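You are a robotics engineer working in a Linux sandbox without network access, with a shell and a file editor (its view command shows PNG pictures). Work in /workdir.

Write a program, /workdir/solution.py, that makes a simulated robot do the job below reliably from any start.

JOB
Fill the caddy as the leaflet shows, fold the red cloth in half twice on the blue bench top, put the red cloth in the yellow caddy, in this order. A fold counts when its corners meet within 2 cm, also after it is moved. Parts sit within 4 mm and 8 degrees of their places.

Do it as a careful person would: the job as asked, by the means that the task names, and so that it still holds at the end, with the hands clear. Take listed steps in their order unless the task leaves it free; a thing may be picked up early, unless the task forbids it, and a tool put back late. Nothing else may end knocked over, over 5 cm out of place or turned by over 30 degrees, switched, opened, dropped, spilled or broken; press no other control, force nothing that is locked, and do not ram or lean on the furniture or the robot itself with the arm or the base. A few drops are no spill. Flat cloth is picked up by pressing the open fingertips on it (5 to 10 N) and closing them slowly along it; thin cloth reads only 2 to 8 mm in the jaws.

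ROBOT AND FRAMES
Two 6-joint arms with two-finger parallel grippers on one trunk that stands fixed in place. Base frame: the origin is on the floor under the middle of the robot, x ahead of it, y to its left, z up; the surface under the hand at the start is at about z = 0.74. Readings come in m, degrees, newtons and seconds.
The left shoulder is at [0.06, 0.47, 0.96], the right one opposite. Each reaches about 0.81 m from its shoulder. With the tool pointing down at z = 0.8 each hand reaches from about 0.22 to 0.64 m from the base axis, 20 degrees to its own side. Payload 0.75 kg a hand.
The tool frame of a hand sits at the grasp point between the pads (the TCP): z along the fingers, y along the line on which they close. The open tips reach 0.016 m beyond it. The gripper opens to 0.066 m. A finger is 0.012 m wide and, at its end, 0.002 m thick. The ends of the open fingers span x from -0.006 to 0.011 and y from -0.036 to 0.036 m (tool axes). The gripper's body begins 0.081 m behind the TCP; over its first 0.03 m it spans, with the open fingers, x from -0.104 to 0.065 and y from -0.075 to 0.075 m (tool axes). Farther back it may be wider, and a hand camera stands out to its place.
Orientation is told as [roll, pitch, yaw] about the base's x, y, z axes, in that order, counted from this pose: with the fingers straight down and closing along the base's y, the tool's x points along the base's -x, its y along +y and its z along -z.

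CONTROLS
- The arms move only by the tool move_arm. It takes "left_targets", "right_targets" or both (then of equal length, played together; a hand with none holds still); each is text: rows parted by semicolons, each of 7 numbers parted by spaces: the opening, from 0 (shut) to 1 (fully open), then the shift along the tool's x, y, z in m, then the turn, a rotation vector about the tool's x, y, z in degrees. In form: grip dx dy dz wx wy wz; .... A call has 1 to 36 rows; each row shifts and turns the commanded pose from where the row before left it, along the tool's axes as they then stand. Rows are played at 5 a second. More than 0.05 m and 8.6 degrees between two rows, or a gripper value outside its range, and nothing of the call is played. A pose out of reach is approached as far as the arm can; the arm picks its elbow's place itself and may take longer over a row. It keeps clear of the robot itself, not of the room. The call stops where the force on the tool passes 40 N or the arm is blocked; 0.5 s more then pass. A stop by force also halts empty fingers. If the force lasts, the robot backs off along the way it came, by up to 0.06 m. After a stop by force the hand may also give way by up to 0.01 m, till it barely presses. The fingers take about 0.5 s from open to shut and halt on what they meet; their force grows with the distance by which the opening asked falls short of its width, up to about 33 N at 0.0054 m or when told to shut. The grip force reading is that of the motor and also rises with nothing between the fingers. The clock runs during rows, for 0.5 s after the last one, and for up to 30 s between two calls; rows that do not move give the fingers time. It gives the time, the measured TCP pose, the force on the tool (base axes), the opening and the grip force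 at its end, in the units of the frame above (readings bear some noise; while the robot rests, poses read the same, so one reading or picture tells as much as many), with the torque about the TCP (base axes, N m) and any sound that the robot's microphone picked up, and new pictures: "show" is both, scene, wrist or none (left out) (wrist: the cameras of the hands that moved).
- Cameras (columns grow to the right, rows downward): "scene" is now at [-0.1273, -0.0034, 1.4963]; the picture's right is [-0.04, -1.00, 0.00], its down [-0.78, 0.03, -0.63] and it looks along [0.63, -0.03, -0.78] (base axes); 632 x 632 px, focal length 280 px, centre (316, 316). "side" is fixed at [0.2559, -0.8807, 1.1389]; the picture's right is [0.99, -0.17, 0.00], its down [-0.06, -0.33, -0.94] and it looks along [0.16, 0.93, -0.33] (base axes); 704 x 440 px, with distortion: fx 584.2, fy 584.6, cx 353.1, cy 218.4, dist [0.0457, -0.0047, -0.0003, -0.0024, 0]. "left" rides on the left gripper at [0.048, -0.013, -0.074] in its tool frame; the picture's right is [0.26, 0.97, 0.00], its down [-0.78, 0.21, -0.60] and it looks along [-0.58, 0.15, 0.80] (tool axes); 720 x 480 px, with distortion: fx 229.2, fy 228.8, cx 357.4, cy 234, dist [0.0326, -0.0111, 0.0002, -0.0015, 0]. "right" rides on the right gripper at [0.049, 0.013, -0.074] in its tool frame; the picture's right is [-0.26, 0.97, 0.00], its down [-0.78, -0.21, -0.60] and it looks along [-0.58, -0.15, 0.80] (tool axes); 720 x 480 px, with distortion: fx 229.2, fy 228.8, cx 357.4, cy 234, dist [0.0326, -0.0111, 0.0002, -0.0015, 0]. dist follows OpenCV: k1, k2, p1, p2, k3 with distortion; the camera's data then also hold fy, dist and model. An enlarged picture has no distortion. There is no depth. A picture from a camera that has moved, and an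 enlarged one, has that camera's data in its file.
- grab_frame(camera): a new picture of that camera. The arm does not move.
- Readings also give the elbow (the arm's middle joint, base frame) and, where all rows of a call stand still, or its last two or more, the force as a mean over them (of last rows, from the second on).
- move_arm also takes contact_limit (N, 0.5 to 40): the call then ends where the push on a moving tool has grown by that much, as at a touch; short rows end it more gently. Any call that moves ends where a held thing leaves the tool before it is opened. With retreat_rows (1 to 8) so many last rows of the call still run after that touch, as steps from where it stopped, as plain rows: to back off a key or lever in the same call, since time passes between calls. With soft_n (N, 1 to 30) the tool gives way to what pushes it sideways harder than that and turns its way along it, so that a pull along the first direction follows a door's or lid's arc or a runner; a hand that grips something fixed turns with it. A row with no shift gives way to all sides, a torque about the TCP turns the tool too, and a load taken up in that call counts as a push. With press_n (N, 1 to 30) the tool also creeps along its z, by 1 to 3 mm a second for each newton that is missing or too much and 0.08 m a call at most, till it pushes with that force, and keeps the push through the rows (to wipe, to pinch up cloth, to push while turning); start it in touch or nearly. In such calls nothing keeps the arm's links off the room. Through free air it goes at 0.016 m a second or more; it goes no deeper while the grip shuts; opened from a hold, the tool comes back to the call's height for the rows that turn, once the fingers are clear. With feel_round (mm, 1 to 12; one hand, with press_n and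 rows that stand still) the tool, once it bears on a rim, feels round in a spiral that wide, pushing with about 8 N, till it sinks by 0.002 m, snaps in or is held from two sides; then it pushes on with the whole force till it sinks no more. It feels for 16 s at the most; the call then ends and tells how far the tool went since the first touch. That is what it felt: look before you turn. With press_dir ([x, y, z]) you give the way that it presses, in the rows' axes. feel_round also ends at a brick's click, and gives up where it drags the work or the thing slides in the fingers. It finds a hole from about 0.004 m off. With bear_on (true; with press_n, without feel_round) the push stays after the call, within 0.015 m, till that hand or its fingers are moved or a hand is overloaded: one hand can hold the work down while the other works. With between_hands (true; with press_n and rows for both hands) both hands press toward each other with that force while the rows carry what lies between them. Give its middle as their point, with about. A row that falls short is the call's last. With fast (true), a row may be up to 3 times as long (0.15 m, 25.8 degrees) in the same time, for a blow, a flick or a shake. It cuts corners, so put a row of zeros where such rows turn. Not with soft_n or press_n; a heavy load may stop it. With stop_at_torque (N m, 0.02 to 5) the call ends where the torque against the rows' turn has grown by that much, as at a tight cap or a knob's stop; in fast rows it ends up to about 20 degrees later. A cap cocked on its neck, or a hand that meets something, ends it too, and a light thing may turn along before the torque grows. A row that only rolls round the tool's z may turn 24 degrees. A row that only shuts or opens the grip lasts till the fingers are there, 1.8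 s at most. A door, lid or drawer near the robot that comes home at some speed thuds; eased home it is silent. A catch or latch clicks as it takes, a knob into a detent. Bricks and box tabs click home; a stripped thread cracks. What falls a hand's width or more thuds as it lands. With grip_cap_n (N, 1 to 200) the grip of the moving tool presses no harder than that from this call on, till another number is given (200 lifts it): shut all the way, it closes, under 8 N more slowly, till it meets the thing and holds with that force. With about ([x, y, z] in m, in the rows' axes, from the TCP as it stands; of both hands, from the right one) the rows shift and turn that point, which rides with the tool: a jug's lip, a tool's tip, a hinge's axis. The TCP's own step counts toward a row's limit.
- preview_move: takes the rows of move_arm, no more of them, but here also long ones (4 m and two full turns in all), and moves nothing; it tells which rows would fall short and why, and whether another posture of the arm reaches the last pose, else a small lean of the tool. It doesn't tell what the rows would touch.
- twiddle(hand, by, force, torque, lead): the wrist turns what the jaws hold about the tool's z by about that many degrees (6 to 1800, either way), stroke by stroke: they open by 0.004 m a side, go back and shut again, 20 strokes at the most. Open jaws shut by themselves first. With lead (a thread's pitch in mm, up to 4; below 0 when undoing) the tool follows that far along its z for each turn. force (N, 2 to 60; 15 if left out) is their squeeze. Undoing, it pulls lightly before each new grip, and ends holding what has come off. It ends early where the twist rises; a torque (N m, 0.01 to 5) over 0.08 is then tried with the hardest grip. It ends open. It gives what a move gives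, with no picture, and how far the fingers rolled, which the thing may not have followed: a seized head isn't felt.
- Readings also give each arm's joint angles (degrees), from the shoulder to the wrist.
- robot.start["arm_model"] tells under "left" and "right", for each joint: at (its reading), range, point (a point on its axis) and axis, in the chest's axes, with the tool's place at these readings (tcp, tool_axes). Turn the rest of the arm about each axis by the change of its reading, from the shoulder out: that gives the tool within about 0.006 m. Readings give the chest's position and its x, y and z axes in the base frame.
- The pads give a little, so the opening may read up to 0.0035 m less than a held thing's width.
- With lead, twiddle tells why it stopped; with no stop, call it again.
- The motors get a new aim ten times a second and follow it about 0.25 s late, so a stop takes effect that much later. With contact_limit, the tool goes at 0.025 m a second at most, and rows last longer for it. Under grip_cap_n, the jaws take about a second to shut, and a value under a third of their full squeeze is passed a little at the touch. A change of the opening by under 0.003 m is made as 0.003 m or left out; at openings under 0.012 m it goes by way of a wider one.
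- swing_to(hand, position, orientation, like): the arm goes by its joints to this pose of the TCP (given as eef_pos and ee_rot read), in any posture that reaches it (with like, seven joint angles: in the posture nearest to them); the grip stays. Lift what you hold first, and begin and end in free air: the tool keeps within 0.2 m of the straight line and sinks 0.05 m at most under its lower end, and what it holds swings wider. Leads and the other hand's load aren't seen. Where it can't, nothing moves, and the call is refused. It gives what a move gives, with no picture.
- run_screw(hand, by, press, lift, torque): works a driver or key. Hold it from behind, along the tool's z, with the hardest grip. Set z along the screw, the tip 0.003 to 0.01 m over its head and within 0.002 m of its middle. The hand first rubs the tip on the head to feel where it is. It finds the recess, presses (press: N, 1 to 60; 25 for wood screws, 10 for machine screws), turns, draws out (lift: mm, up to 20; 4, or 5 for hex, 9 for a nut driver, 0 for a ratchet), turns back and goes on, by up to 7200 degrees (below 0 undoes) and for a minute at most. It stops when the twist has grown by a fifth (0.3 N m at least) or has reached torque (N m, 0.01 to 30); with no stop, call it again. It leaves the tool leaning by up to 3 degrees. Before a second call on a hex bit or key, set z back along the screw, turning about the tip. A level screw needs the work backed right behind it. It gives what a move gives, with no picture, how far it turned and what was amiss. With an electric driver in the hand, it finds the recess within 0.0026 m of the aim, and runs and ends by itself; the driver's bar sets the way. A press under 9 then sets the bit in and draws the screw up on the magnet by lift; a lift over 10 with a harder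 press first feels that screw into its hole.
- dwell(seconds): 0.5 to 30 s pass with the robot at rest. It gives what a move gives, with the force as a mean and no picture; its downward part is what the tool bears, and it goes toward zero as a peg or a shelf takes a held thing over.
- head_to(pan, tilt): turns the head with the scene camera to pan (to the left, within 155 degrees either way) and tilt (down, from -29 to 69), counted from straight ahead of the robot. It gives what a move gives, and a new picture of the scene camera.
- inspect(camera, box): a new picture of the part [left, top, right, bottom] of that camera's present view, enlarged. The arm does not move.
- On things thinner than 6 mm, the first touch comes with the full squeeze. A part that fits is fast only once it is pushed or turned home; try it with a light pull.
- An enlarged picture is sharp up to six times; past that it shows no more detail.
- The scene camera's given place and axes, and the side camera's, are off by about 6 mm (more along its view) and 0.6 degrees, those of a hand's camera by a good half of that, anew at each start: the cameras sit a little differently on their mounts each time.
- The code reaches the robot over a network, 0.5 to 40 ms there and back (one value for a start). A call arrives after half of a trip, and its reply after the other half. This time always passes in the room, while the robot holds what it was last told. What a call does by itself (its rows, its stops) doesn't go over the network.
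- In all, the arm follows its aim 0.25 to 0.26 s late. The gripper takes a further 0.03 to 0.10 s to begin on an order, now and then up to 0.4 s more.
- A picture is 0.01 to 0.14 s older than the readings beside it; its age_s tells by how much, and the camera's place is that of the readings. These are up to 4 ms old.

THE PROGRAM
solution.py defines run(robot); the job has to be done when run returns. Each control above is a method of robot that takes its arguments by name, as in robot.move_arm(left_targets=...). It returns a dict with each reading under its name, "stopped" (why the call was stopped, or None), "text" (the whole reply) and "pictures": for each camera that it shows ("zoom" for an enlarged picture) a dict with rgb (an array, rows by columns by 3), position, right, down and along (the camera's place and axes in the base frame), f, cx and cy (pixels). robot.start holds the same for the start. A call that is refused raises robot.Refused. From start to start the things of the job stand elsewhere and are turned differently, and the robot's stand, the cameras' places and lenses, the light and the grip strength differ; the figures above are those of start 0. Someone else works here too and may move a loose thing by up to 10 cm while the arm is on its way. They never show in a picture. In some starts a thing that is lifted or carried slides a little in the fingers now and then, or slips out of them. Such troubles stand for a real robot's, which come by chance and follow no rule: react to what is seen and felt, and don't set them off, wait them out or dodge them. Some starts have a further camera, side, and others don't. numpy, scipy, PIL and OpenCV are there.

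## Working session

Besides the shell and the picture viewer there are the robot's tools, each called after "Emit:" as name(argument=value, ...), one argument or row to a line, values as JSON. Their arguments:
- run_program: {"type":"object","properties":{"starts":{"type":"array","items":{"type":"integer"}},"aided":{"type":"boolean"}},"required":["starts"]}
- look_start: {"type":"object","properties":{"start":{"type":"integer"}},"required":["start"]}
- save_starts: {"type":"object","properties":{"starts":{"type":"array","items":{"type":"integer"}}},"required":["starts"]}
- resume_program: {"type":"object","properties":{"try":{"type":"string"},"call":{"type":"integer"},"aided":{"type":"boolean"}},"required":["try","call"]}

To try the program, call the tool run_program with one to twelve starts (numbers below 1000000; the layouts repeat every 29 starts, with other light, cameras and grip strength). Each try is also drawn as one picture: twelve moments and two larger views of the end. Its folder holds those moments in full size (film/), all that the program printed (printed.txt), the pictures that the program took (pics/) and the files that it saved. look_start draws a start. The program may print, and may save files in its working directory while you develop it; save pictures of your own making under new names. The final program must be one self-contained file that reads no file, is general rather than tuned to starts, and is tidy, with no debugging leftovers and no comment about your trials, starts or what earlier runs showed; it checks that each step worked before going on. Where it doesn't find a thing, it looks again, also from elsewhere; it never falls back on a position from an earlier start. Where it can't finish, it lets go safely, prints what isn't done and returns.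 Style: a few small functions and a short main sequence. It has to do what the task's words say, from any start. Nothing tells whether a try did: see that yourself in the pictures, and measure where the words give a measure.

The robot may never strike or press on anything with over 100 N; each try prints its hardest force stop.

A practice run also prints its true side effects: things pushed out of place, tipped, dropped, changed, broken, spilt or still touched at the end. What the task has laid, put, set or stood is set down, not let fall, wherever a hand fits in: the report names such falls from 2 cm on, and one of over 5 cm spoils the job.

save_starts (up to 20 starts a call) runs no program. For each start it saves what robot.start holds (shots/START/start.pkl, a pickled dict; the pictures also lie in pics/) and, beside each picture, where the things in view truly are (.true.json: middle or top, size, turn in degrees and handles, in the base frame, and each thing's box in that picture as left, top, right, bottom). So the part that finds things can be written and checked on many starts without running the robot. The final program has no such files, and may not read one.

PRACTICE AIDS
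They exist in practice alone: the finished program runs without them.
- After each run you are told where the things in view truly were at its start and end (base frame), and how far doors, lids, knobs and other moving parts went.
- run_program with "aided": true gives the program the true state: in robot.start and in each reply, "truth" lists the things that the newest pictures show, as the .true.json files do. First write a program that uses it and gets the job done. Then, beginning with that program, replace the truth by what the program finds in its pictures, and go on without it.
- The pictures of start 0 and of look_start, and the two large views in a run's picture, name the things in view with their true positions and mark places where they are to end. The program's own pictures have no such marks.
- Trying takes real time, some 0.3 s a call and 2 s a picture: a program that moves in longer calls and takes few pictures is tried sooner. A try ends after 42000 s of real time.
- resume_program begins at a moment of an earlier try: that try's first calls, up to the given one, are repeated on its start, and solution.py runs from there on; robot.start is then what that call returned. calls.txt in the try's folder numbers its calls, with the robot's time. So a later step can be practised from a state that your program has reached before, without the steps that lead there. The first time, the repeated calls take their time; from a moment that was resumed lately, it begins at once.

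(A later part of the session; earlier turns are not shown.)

```bash
cd /workdir && wc -l src/*.py && cat src/e_haul.py src/g_main.py
```

```text
   114 src/a_base.py
   117 src/b_item.py
   265 src/b_view.py
   380 src/c_arm.py
   303 src/d_fill.py
    24 src/e1.py
    11 src/e10.py
     6 src/e11.py
    12 src/e12.py
     7 src/e13.py
    14 src/e14.py
    15 src/e15.py
    23 src/e16.py
     5 src/e17.py
     5 src/e18.py
    35 src/e19.py
    23 src/e2.py
    23 src/e20.py
     6 src/e21.py
     6 src/e22.py
     6 src/e23.py
     6 src/e24.py
    29 src/e3.py
    22 src/e4.py
    41 src/e5.py
    40 src/e6.py
    16 src/e7.py
    20 src/e8.py
    32 src/e9.py
    98 src/e_haul.py
   355 src/f_fold.py
     7 src/g1.py
     7 src/g2.py
    12 src/g3.py
   100 src/g_main.py
    13 src/h1.py
    43 src/h2.py
    35 src/h3.py
    30 src/h4.py
    14 src/h5.py
    25 src/i1.py
     1 src/i2.py
    34 src/j1.py
     8 src/j2.py
    41 src/j3.py
    29 src/p_cloth.py
    52 src/q_cloth.py
     4 src/r1.py
     4 src/r2.py
     6 src/r3.py
     5 src/r4.py
    40 src/s_cloth.py
   117 src/t_cloth.py
    43 src/u_cloth.py
    31 src/v_cloth.py
    73 src/vis0.py
    82 src/w_cloth.py
   162 src/x_cloth.py
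    64 src/x_dev.py
    51 src/x_dev2.py
     9 src/x_resume.py
    63 src/xlib.py
    53 src/y_cloth.py
    54 src/z_cloth.py
  3371 total
# ---------------------------------------------------------------- sliding the caddy

BERTH = on_bench((0.4, -0.16))      # where the left hand reaches the caddy's bay, clear of the parts
PIVOT = frame(origin=(0.06, 0, 0))  # the filled caddy turns most readily about this point
WALL_GRIPS = np.array([             # in the caddy's frame; none leans over the parts
    tip_pose((x, y, 0.013 + 0.008 * np.sin(tilt)), yaw, tilt)
    for xs, ys, yaws, tilts in [([-0.128], (-0.08, 0, 0.06), (90, -90), (0, 15, 30)),
                                ((-0.085, -0.04), (-0.122, 0.122), [0], (0, 15, 30)),
                                ([-0.04], (-0.122, 0.122), [180], [0]), ([-0.08], (-0.122, 0.122), [180], (0, 15))]
    for x, y, yaw, tilt in itertools.product(xs, ys, rad(yaws), rad(tilts))])


def find_clutter(cell):
    """Points of the bench that something other than the filled caddy covers."""
    view = overview(cell)
    covered = np.float32(colours(view) != "bench")
    own = [caddy_corners(cell.caddy, 0.008), *(corners_round(part, seat(cell.caddy, part), 0.005) for part in PARTS)]
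    for points in own:
        cv2.fillConvexPoly(covered, cv2.convexHull(view.pixel(points).astype(np.int32)), 0)
    points = np.array(list(itertools.product(np.arange(0.18, 0.76, 0.01), np.arange(-0.8, 0.3, 0.01), [BENCH])))
    return points[sample(cv2.blur(covered, (5, 5)), view.pixel(points)[None])[0] > 0.6]


def routes(start, goal):
    """Ways for the caddy, as poses a short step apart: its pivot goes by a third place, and it turns on the way."""
    (first, last), yaw = ((pose @ PIVOT)[:2, 3] for pose in (start, goal)), heading(start[:, 0])
    spin = heading((inv(start) @ goal)[:, 0])
    places = [first, last, *itertools.product((0.42, 0.46, 0.5), (min(first[1], last[1]) - 0.04, (first[1] + last[1]) / 2))]
    spins = [spin] if abs(spin) < rad(140) else [spin, spin - 2 * np.pi * np.sign(spin)]
    for spin, via, share in itertools.product(spins, places, (0, 0.5, 1)):
        stops, steps = np.array([[*first, yaw], [*via, yaw + spin * share], [*last, yaw + spin]]), []
        for a, b in itertools.pairwise(stops):
            steps += list(np.linspace(a, b, int(np.ceil(norm((b - a) / [0.02, 0.02, rad(7)]))), endpoint=False))
        yield np.array([on_bench(step, step[2]) @ inv(PIVOT) for step in steps + [stops[-1]]])


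def grip_costs(arm, route):
    """For each step of a route and each wall grip: how hard it wrings the fingers; inf where the arm can't follow."""
    hands = route[:, None] @ WALL_GRIPS
    points, wrists = hands[..., :3, 3], hands[..., :3, 3] - WRIST * hands[..., :3, 2]
    stretch, outward = norm(wrists - arm.shoulder, axis=-1), unit((wrists - arm.shoulder)[..., :2])
    lean, spin = ((hands[..., :2, 2] * outward).sum(-1), np.cross(hands[..., :3, 1], UP)[..., :2])
    fine = ((0.22 + 0.5 * lean < stretch) & (stretch < 0.575) & ((spin * outward).sum(-1) > np.cos(rad(150)))
            & (np.minimum(points, (points + wrists) / 2)[..., 0] > 0.29))
    weights = apply_each(route, np.array([[[0.04, 0, 0]]]))[0, :, 0]
    shifts, turns = np.diff(weights, axis=0), np.diff(np.unwrap([heading(pose[:, 0]) for pose in route]))
    lengths = np.hypot(norm(shifts, axis=1), 0.1 * turns)[:, None]
    torques = 0.1 ** 2 * turns[:, None] + np.cross(weights[1:, None] - points[1:], shifts[:, None])[..., 2]
    return np.where(fine[1:] & fine[:-1], lengths * (1 + np.abs(lean[1:]) + (torques / lengths / 0.08) ** 4), np.inf)


def plan_haul(arm, route, clutter):
    """The cost of a route with its best grips, the first of these, and the part of the route that it serves."""
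    totals, lasts = np.zeros(len(WALL_GRIPS)), np.zeros(len(WALL_GRIPS), int)
    for costs in grip_costs(arm, route)[::-1]:
        change = totals > totals.min() + 0.5
        totals, lasts = costs + np.where(change, totals.min() + 0.5, totals), np.where(change, 1, lasts + 1)
    swept = (np.abs(apply_each(inv(route), clutter[None])[0, ..., :2]) < 0.145).all(-1).any(0)
    return totals.min() + 0.05 * swept.sum(), WALL_GRIPS[totals.argmin()], route[:lasts[totals.argmin()] + 1]


def haul(cell, goal):
    """Slide the caddy to a pose by its wall."""
    arm, clutter = cell.right, find_clutter(cell)
    for _ in range(8):
        if norm(gap(cell.caddy, goal) / np.repeat([0.02, rad(10)], 3)) < 1:
            return
        cost, grip, route = min((plan_haul(arm, route, clutter) for route in routes(cell.caddy, goal)), key=lambda plan: plan[0])
        print('haul',round(cost,2),len(route),grip[:3,3],np.degrees([heading(grip[:,1])-np.pi/2,np.arccos(-grip[2,2])]).round(),route[-1][:2,3],round(np.degrees(heading(route[-1][:,0])))) #DEV
        if cost == np.inf:
            break
        try:
            slide_by_wall(arm, route @ grip)
        except Trouble as trouble:
            print(f"{trouble}; trying again")
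        arm.jaws(0.2, 0.3)
        arm.move(arm.raised(arm.hand(), 0.04), arm.raised(arm.hand(), 0.15), step=0.02)
        survey(cell)
        caddy_truth(cell,route[-1]) #DEV
    raise Trouble("the caddy doesn't slide to its place")


def slide_by_wall(arm, hands):
    """Pinch the caddy's wall with the first of these poses and go slowly through the others, bearing some weight."""
    arm.swing(arm.raised(hands[0], 0.16))
    arm.jaws(0.3)
    arm.sight(least=40)
    arm.move(arm.raised(hands[0], 0.04))
    arm.settle(arm.raised(hands[0], 0.025), 0.003)
    arm.move(hands[0], step=0.008)
    arm.jaws(0.22, 0.16, 0.1, 0, 0, grip_cap_n=200)
    say(arm,'wall',hands[0]) #DEV
    if not 0.002 < arm.reading("finger_gap") < 0.009:
        raise Trouble("the fingers missed the caddy's wall")
    arm.move(*(shifted(blend(a, b, share), UP * 0.004) for a, b in itertools.pairwise(hands) for share in (1 / 3, 2 / 3, 1)))
    say(arm,'hauled',hands[-1]) #DEV


# ---------------------------------------------------------------- the job

def withdraw(cell):
    """Let go safely: what a hand holds is lowered first."""
    for arm in cell.arms:
        with contextlib.suppress(Trouble, cell.robot.Refused):
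            drop = (arm.tip() if arm.held is None else (arm.hand() @ arm.held)[:3, 3])[2] - BENCH - 0.01
            if arm.grip == 0 and arm.reading("finger_gap") > 0.001 and drop > 0.01:
                arm.move(arm.eased(shifted(arm.hand(), -UP * drop)), contact_limit=15)
        with contextlib.suppress(Trouble, cell.robot.Refused):
            arm.held = None
            arm.jaws(max(arm.grip, 0.7))
            if arm.tip()[2] < BENCH + 0.15:
                rise(arm)


def persist(cell, step, *arguments, till=None):
    """Take a step with the cloth, and anew after a mishap; `till` looks whether it has worked."""
    for _ in range(3):
        try:
            outcome = step(cell, *arguments)
            if till is None:
                return outcome
        except Trouble as trouble:
            print(f"{trouble}; trying again")
            withdraw(cell)
        if till and till():
            return
    raise Trouble(f"the step '{step.__name__.replace('_', ' ')}' doesn't work")


def halved(cell, size, side):
    """Whether the cloth, which had that depth and width, is now half as long on one side."""
    cloth = see_cloth(cell)
    seen = np.array([cloth.depth, cloth.width])
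    if np.abs(seen - size / (1 + np.eye(2)[side])).max() < 0.035:
        return True
    if np.abs(seen - size).max() < 0.045:
        return False
    raise Trouble("the cloth is out of shape")


def in_bay(cell):
    """Whether the cloth lies in the caddy's bay."""
    cloth = see_cloth(cell)
    cloth_truth(cell,'bay',F=cell.caddy@frame(origin=BAY)) #DEV
    return norm((apply(inv(cell.caddy), cloth.middle) - BAY)[:2]) < 0.07


def fold(cell):
    flat = see_cloth(cell)
    size = np.array([flat.depth, flat.width])
    persist(cell, first_fold, flat.depth, till=lambda: halved(cell, size, 0))
    cell.more=dict(size=size); save(cell,'fold1') #DEV
    persist(cell, second_fold, persist(cell, Brink, END_GRIP), till=lambda: halved(cell, size / (2, 1), 1))


def put_away(cell):
    """Slide the caddy within the left hand's reach, lay the cloth in it, and slide it back."""
    overview(cell)
    home = cell.caddy
    haul(cell, BERTH)
    try:
        cell.left.doubt[range(12, 15), range(12, 15)] += 0.008 ** 2
        calibrate(cell.left)
        errors = cell.left.errors
        persist(cell, turn_cloth)
        cell.more=dict(home=home,errors=errors); save(cell,'turned') #DEV
        persist(cell, lay_in, persist(cell, Brink, CORNER_GRIP), errors, till=lambda: in_bay(cell))
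        save(cell,'laid') #DEV
    finally:
        withdraw(cell)
        haul(cell, home)


def check(cell):
    missing = [part.name for part in PARTS if not seated(cell, part)] + ["cloth"] * (not in_bay(cell))
    if missing:
        raise Trouble(f"not seen in the caddy: {', '.join(missing)}")


def run(robot):
    cell = Cell(robot)
    todo = {"fill the caddy": fill, "fold the cloth": fold, "put the cloth in the caddy": put_away, "check it all": check}
    try:
        _note(robot.start) #DEV
        survey(cell)
        if TRUTH: cell.G=to_scene(cell) #DEV
        for arm in cell.arms:
            calibrate(arm)
            arm.park()
        for name, step in list(todo.items()):
            step(cell)
            del todo[name]
            save(cell,step.__name__) #DEV
        print("The job is done.")
    except Exception as trouble:
        import traceback; print(traceback.format_exc()[-900:]) #DEV
        withdraw(cell)
        print(f"Stopped, because {trouble}. Not done: {', '.join(todo)}.")
```

```bash
cd /workdir && cat src/f_fold.py
```

```text
# ---------------------------------------------------------------- handling the cloth

EX, EY = np.eye(3)[:2]
CREASE = 0.023                      # how much cloth stands above the fingertips in a pinch
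TAB = 0.024                         # how much cloth lies between the fingers in a grip on its faces


def box_round(points, margin):
    return list(itertools.product(*zip(np.min(points, 0) - margin, np.max(points, 0) + margin)))


def see_cloth(cell):
    """The cloth in an enlarged scene picture, with the arms aside."""
    cell.clear()
    view = cell.scene(box_round(Cloth(cell.turn_head(20)).outline, 0.04))
    cloth_truth(cell,'see',Cloth(view)) #DEV
    return Cloth(view)


def hover(arm, pose, cloth):
    """Go over a pose on the cloth, and measure the hand's place on the cloth's outline."""
    arm.swing(arm.eased(shifted(pose, UP * 0.13)))
    arm.jaws(1)
    view = arm.look()
    eye, information, met = cloth.fit(view)
    print('sight',arm.side,met.sum(),len(met),(gap(arm.eye(),eye)*U).round(1),cloth.shows(view)) #DEV
    if met.sum() >= 25 and norm(gap(view.pose, eye)[:3]) < 0.025:
        arm.doubt[[12, 13], [12, 13]] += 0.003 ** 2
        arm.learn_eye(eye, information)
    elif not cloth.shows(view):
        raise Trouble("the cloth isn't where it was")


def align(arm, pose, cloth, point, *ways):
    """Look closely at the cloth's sides that lie these ways from a point on it, with the hand turned as in
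    the pose, and correct the arm's place by them."""
    rims = np.array([cloth.rim(point, way) for way in ways])
    over = arm.eased(frame(pose[:3, :3], rims.mean(0) + UP * 0.06) @ frame(origin=(-0.035, 0, 0)) @ inv(TIP))
    arm.swing(arm.eased(shifted(over, UP * 0.07)))
    arm.jaws(0)
    arm.move(over)
    seen = Cloth(arm.look(box_round(rims, np.array([0.04, 0.04, 0]))))
    shift = sum(rim - seen.rim(rim - way * 0.022, way) for rim, way in zip(rims, ways))
    print('align',mm(shift)) #DEV
    if norm(shift) > 0.02:
        raise Trouble("the cloth isn't where it was")
    arm.errors = arm.errors + np.r_[np.zeros(12), shift, 0]
    arm.jaws(1)


def rise(arm):
    """Take the push off the bench and go up."""
    arm.cell.play({arm: [(shifted(arm.aim, UP * lift), arm.grip) for lift in (0.02, 0.04)]})
    arm.move(arm.eased(shifted(arm.hand(), UP * 0.1)))


def slide(arm, cloth, start, *goals):
    """Press the open fingertips on the cloth and slide it along the bench."""
    hover(arm, start, cloth)
    arm.press(start, 4)
    arm.move(*goals, step=0.015, press_n=7)
    say(arm,'slid',goals[-1]) #DEV
    rise(arm)


def clench(cell, arms):
    """Shut the fingers on cloth; where they halt with a weak grip, shut them anew."""
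    cell.play({arm: [(arm.aim, 0)] for arm in arms}, grip_cap_n=200)
    for slack in (0.03, 0.05, 0.015, 0.08):
        weak = [arm for arm in arms if arm.reading("gripper_force") < 14]
        if weak:
            print('FIRM',[(a.reading('finger_gap'),a.reading('gripper_force')) for a in weak]) #DEV
            cell.play({arm: [(arm.aim, arm.reading("finger_gap") / 0.066 + slack), (arm.aim, 0)] for arm in weak})


def slip_out(arm, way):
    """Let go of cloth that lies on the lower finger: that one stays, then slides out along a way."""
    across = arm.hand()[:3, 1] * np.sign(arm.hand()[2, 1])
    arm.cell.play({arm: [(shifted(arm.aim, across * 0.033 * x), x) for x in (0.2, 0.3, 0.4)]})
    hand = arm.hand()
    arm.move(*(arm.eased(shifted(hand, way * out + UP * up)) for out, up in ((0.035, 0.004), (0.055, 0.03), (0.06, 0.12))),
             step=0.015)


# ---------------------------------------------------------------- the first fold

def pinch_pose(arm, point, yaw, most):
    """The pose for a pinch that leans no more than the arm needs; None if that is more than `most` degrees."""
    poses = (tip_pose(point, yaw, tilt) for tilt in rad(np.arange(6, most, 2)))
    return next((pose for pose in poses if arm.stretch(pose) < 0.572), None)


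def right_limit(cell):
    """The y to which the cloth is brought for the right hand, which has to stay clear of the filled caddy."""
    tall = max(seat(cell.caddy, part)[1, 3] for part in PARTS)
    return max(0.0, caddy_corners(cell.caddy)[:, 1].max() + 0.04, tall + 0.13)


def fold_place(cell, cloth):
    """Where the middle of the cloth is to lie, so that both hands reach it."""
    return np.array([np.clip(cloth.middle[0] - 0.02, 0.395, 0.41), right_limit(cell) + cloth.width / 2, BENCH + 0.001])


def draw_near(cell, cloth):
    """Slide the flat cloth by its right edge to where the right hand reaches it."""
    start = cloth.rim(cloth.middle, -cloth.leftward) + cloth.leftward * 0.03 - UP * 0.001
    goal = fold_place(cell, cloth) - EY * (cloth.width / 2 - 0.03)
    slide(cell.left, cloth, tip_pose(start, heading(-cloth.leftward)), tip_pose(goal, -np.pi / 2))


def middle_poses(cell, cloth, most):
    """For each hand, its pose for a pinch at its end of the cloth's middle line; None if out of reach."""
    poses = {}
    for arm, near, far, side in ((cell.left, 0, 3, 1), (cell.right, 1, 2, -1)):
        outward, farward = cloth.leftward * side, unit(cloth.corners[far] - cloth.corners[near])
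        point = cloth.corners[[near, far]].mean(0) - outward * 0.036
        point = (cloth.rim(point, farward) + cloth.rim(point, -farward)) / 2 - farward * side * 0.001
        poses[arm] = pinch_pose(arm, cloth.rim(point, outward) - outward * 0.01 - UP * 0.001, heading(-outward), most)
    return poses


def nip(cell, poses):
    """Press the open fingertips on the cloth and close them slowly along it."""
    light = {}
    for arm, pose in poses.items():
        arm.jaws(0.85, grip_cap_n=200)
        light[arm] = arm.press(pose, 8)
    A=ab(cell,poses) #DEV
    cell.play({arm: [(shifted(arm.aim, -UP * 0.0002 * (i % 2)), x) for i, x in enumerate(np.linspace(0.785, 0.18, 10))]
               for arm in poses})
    cell.play({arm: [(light[arm], 0.18), (shifted(light[arm], UP * 0.0005), 0.18)] for arm in poses})
    clench(cell, poses)
    pinch_note(cell,poses,A) #DEV


def pinched_evenly(cell, cloth, depth):
    """Whether both hands hold cloth, and have drawn the near corners in by no more than a finger's travel."""
    view = cell.scene(box_round(cloth.outline, 0.04))
    drawn = [(cloth.corner(near, view) - cloth.corners[3 - near]) @ cloth.ahead + depth for near in (0, 1)]
    print('drawn',mm(drawn)) #DEV
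    return max(drawn) < 0.028 and min(arm.reading("finger_gap") for arm in cell.arms) >= 0.0017


def smooth(cell, depth):
    """Undo the pinch: the fingers open along the cloth, and a ridge that is left is drawn out by the far half."""
    cell.play({arm: [(shifted(arm.loaded(arm.aim, -UP * 6), UP * 0.0002 * (i % 2)), x)
                     for i, x in enumerate(np.linspace(0, 1, 12))] for arm in cell.arms})
    for arm in cell.arms:
        rise(arm)
    cloth = see_cloth(cell)
    ridge = depth - cloth.sides.min()
    if ridge > 0.012:
        point = cloth.middle + cloth.ahead * 0.075 + cloth.leftward * 0.06 * np.sign(cloth.sides[1] - cloth.sides[0])
        arm, way = min(cell.arms, key=lambda arm: norm(point - arm.shoulder)), cloth.ahead * (ridge + 0.012)
        goal = arm.eased(tip_pose(point + way, heading(way)))
        slide(arm, cloth, shifted(goal, -way), goal)


def lay_in_half(cell, cloth, poses):
    """Lift the cloth by its middle line, so that it hangs in two halves, and draw it over the bench toward the robot."""
    left, right = ((pose @ TIP)[:3, 3] for pose in poses.values())
    start = frame(turn(UP * heading(np.cross(left - right, UP))), (left + right) / 2)
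    half = cloth.depth / 2
    hang, goal = half - CREASE, frame(origin=fold_place(cell, cloth) - EX * (half / 2 - CREASE))
    top, rolls = shifted(goal, EX * 0.2), {cell.left: rad(30), cell.right: rad(45)}

    def go(*stops):
        cell.move({arm: [arm.eased(line @ nudge([x, 0, z, 0, -rolls[arm] * roll, 0]) @ inv(start) @ poses[arm])
                         for line, x, z, roll in stops] for arm in poses}, step=0.02)

    go((start, 0, 0.02, 0), (start, 0, half / 2, 0), (blend(start, top, 0.1), 0, half, 0.1),
       *((blend(start, top, share), 0, half + 0.02, share) for share in (0.25, 0.5, 0.75, 1)))
    lnote(cell,'hang') #DEV
    go(*((goal, x, hang * height, roll) for x, height, roll in
         ((0.2, 1.08, 1), (0.165, 0.94, 1), (0.125, 0.82, 0.8), (0.088, 0.63, 0.65), (0.054, 0.41, 0.5),
          (0.024, 0.2, 0.4), (0, 0.063, 0.33))))
    lnote(cell,'down') #DEV
    cell.play({arm: [(arm.aim, 0.25), (arm.aim, 0.45)] for arm in poses})
    go((goal, -0.04, 0.012, 0.33), (goal, -0.045, 0.04, 0.33), (goal, -0.04, 0.13, 0.33))


def first_fold(cell, depth):
    """Fold the far half of the cloth, which is that deep, on the near half."""
    most = 23
    for _ in range(8):
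        cloth = see_cloth(cell)
        poses = middle_poses(cell, cloth, most)
        if any(pose is None for pose in poses.values()):
            draw_near(cell, cloth)
            most += 10
            continue
        for arm, pose in poses.items():
            hover(arm, pose, cloth)
        cell.cloth=cloth #DEV
        nip(cell, poses)
        if pinched_evenly(cell, cloth, depth):
            return lay_in_half(cell, cloth, poses)
        smooth(cell, depth)
    raise Trouble("the fingers don't get hold of the cloth's middle")


# ---------------------------------------------------------------- gripping the cloth at the bench's edge

# Where and how the left hand grips: its x on the bench's edge and its yaw and roll; how far the cloth hangs over; the
# left and right corner of its open side, and how far ahead of that side the grip is; from where the lower finger comes in;
# the least thickness of all the layers.
EdgeGrip = collections.namedtuple("EdgeGrip", "x yaw roll overhang corners inset outward least")
END_GRIP = EdgeGrip(0.39, 0, rad(-38), 0.034, (3, 2), -0.06, (0, 0.033, 0), 0.0018)
CORNER_GRIP = EdgeGrip(0.375, rad(45), rad(-57), 0.037, (0, 1), 0.03, (-0.052, 0.019, 0), 0.003)


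class Brink:
    """The bench's left edge, over which the folded cloth is slid so that a finger gets under it."""

    def __init__(self, cell, grip):
        """Measure the cloth while it lies flat; find the edge, and feel for it with the hand turned as it will grip."""
        self.cell, self.arm, self.grip, cloth = cell, cell.left, grip, see_cloth(cell)
        self.axes = tip_pose(np.zeros(3), grip.yaw, 0, grip.roll)[:3, :3]
        left, right = map(cloth.corner, grip.corners)
        self.length = norm(left - right)
        self.offset = inv(self.anchor(cloth)) @ on_bench(left, heading(left - right) - np.pi / 2)
        xs, start = np.arange(grip.x - 0.06, grip.x + 0.1, 0.004), cloth.outline[:, 1].max()
        ys = find_brink(cell.scene(), xs, np.arange(start - 0.06, 1.1, 0.001)) + np.arange(-0.03, 0.03, 0.001)
        self.y = find_brink(cell.scene([(xs[0], ys[0], BENCH), (xs[-1], ys[-1], BENCH)]), xs, ys)
        print('brink',round(self.y,4)) #DEV
        self.errors = self.feel()

    def anchor(self, cloth):
        """What hangs over droops, so the cloth's place is measured at its right corner."""
        return cloth.side_frame(self.grip.corners[1], self.length - 0.05)

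    def feel(self):
        """Touch the bench's top and its side with shut fingers. Gives the arm's errors there."""
        arm, x = self.arm, self.grip.x
        top, side = (frame(self.axes, point - way * (np.abs(way @ self.axes[:, :2]) @ [0.006, 0.002])) @ inv(TIP)
                     for way, point in ((-UP, (x, self.y - 0.025, BENCH)), (-EY, (x, self.y, BENCH - 0.012))))
        arm.swing(arm.eased(shifted(top, UP * 0.1)))
        arm.jaws(0)
        arm.doubt[[13, 14], [13, 14]] += 0.005 ** 2
        self.cell.play({arm: [(arm.press(top, 4), 0)]})
        arm.move(shifted(top, UP * 0.02), shifted(side, EY * 0.016 + UP * 0.032), step=0.02)
        self.cell.play({arm: [(shifted(arm.press(side, 2, -EY), EY * 0.012), 0)]})
        say(arm,'off',shifted(side,EY*.012)) #DEV
        arm.move(arm.eased(shifted(side, EY * 0.012 + UP * 0.12)), step=0.02)
        arm.jaws(1)
        return arm.errors

    def slide_out(self):
        """Slide the cloth till its left side hangs over. Gives the cloth and a frame at its left corner."""
        goal = on_bench((self.grip.x - self.grip.inset, self.y + self.grip.overhang))
        for _ in range(5):
            cloth = see_cloth(self.cell)
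            corner = self.anchor(cloth) @ self.offset
            print('edge',(gap(goal,corner)*U).round(1)[[0,1,5]],round(self.length,3)); inF(self.cell,'edge',corner) #DEV
            if np.all(np.abs(gap(goal, corner)[[0, 1, 5]]) < (0.02, 0.004, rad(4))):
                return cloth, corner
            touch = tip_pose((apply(inv(corner), cloth.middle)[0], -self.grip.overhang - 0.03, 0.003), -np.pi / 2)
            slide(self.arm, cloth, corner @ touch, goal @ touch)
        raise Trouble("the cloth doesn't slide to the bench's edge")

    def take(self, cloth, corner):
        """Grip all the overhanging layers from above and below. The lower finger rises as the jaws close,
        and keeps off the bench while it could catch under its top."""
        arm, inset, outward = self.arm, self.grip.inset, corner[:3, :3] @ self.grip.outward
        shut = corner @ frame(self.axes, (inset, -TAB, 0)) @ inv(TIP)

        def opened(back, height, opening):
            lower = outward * back + UP * height + EY * np.clip(-0.006 - height / 2, 0, 0.008)
            return shifted(shut, lower + shut[:3, 1] * np.sign(shut[2, 1]) * opening / 2)

        arm.errors, under = self.errors, 0.015 - 0.066 * abs(shut[2, 1])
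        align(arm, shut, cloth, apply(corner, (inset, -self.grip.overhang - 0.025, 0.002)), -corner[:3, 0] * np.sign(inset))
        arm.move(arm.eased(opened(1, 0.03, 0.066)), arm.eased(opened(1, under, 0.066)), step=0.02)
        try:
            arm.move(opened(0, under, 0.066), step=0.015)
            arm.settle(opened(0, under, 0.066), 0.002, 2)
            say(arm,'under',opened(0, under, 0.066)) #DEV
            stages = np.linspace((under, 0.066), (0.002, 0.016), 9)[1:]
            self.cell.play({arm: list(zip(arm.aims([opened(0, *stage) for stage in stages]), stages[:, 1] / 0.066))})
            clench(self.cell, [arm])
            say(arm,'shut',opened(0,.002,.016)); inF(self.cell,'shut',corner,1); intool(arm) #DEV
            if arm.reading("finger_gap") < self.grip.least:
                raise Trouble("the fingers haven't got all the layers of the cloth")
        except Trouble:
            slip_out(arm, EY)
            raise


# ---------------------------------------------------------------- the second fold

def second_fold(cell, brink):
    """Take the left end of the once folded cloth by its faces and lay it over on the right end."""
    arm, inset, length, (cloth, strip) = cell.left, brink.grip.inset, brink.length, brink.slide_out()
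    radius = length / 2 - TAB

    def over(across, height, roll, drift=np.zeros(3)):
        point = (inset, -length / 2 - across * radius, height * radius)
        return arm.eased(shifted(strip @ tip_pose(point, 0, 0, rad(roll)), drift))

    align(arm, over(1, 0, 45), cloth, apply(strip, (-0.035, 0.035 - length, 0.002)), strip[:3, 0], -strip[:3, 1])
    landing = arm.errors
    arm.move(shifted(arm.hand(), UP * 0.07))
    brink.take(cloth, strip)
    arm.move(over(-0.97, 0.08, -38), over(-0.88, 0.22, -38), over(-0.6, 0.42, -20), over(-0.3, 0.48, 5), over(0, 0.48, 30), step=0.02)
    print('switch',(gap(arm.hand(),arm.hand(None,landing))*U).round(1)) #DEV
    arm.errors = landing
    arm.move(over(0.3, 0.44, 45), over(0.55, 0.38, 45), over(0.75, 0.3, 45), step=0.02)
    drift = cloth.corner(1, cell.scene(box_round(cloth.corners[1:2], 0.05))) - cloth.corner(1)
    print('drift',mm(drift),round(length,3)); inF(cell,'mid',strip) #DEV
    drift = drift + strip[:3, :3] @ [0.003, 0.001, 0]
    arm.move(over(0.96, 0.16, 45, drift), over(1, 0.09, 45, drift), step=0.015)
    arm.settle(over(1, 0.09, 45, drift), 0.002, 2)
    say(arm,'laid',over(1,.09,45,drift)); inF(cell,'laid',strip,1) #DEV
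    slip_out(arm, -strip[:3, 1])
    arm.park(); inF(cell,'fold2',strip,1) #DEV


# ---------------------------------------------------------------- putting the cloth in the caddy

def turn_cloth(cell):
    """Turn the twice folded cloth round on the spot, so that its open corner becomes the near left one."""
    cloth = see_cloth(cell)
    middle = cloth.middle + UP * 0.003
    slide(cell.left, cloth, tip_pose(middle, heading(cloth.leftward)),
          *(tip_pose((0.42, *middle[1:]), yaw) for yaw in (0, -np.pi / 2)))


def lay_in(cell, brink, errors):
    """Lift the folded cloth by its open corner, let it hang, and lay it out in the bay, where the arm has these errors."""
    arm, (cloth, packet) = cell.left, brink.slide_out()
    size = np.array([cloth.depth, -brink.length, 0])
    brink.take(cloth, packet)
    held = inv(packet) @ arm.hand() @ TIP
    way, length = unit((size - held[:3, 3]) * [1, 1, 0]), norm((size - held[:3, 3])[:2]) - 0.008

    def over(corner, onward, height, lean=-29):
        axes = turn(np.cross(way, UP) * rad(lean)) @ held[:3, :3]
        return arm.eased(corner @ frame(axes, held[:3, 3] * [1, 1, 0] + (way * onward + UP * height) * length) @ inv(TIP))

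    arm.move(*(over(packet, *stop) for stop in ((0, 0.05, 0), (0.085, 0.25, -5), (0.25, 0.55, -13), (0.47, 0.8, -20),
                                                 (0.68, 0.97, -26), (0.76, 1.2))), step=0.02)
    cloth_truth(cell,'hang',pic=True); intool(arm) #DEV
    overview(cell)
    arm.errors = errors
    place = cell.caddy @ frame(origin=BAY + (0.004, 0.004, 0) - size / 2)
    if V.get('bench'): place=on_bench((.45,.12))@frame(origin=-size/2) #DEV
    arm.move(shifted(over(packet, 0.76, 1.55), -EY * 0.1), over(place, 0.3, 1.55), over(place, 0.8, 1.45),
             over(place, 0.82, 1.1))
    cloth_truth(cell,'over',pic=True,F=place) #DEV
    arm.move(*(over(place, onward, height) for onward, height in
               ((0.8, 0.98), (0.72, 0.9), (0.55, 0.72), (0.33, 0.5), (0.13, 0.27), (0, 0.07))), step=0.015)
    say(arm,'laid',over(place,0,.07)); cloth_truth(cell,'laid',pic=True,F=place) #DEV
    slip_out(arm, -place[:3, :3] @ way)
    arm.park(); cloth_truth(cell,'in',pic=True,F=place) #DEV
```

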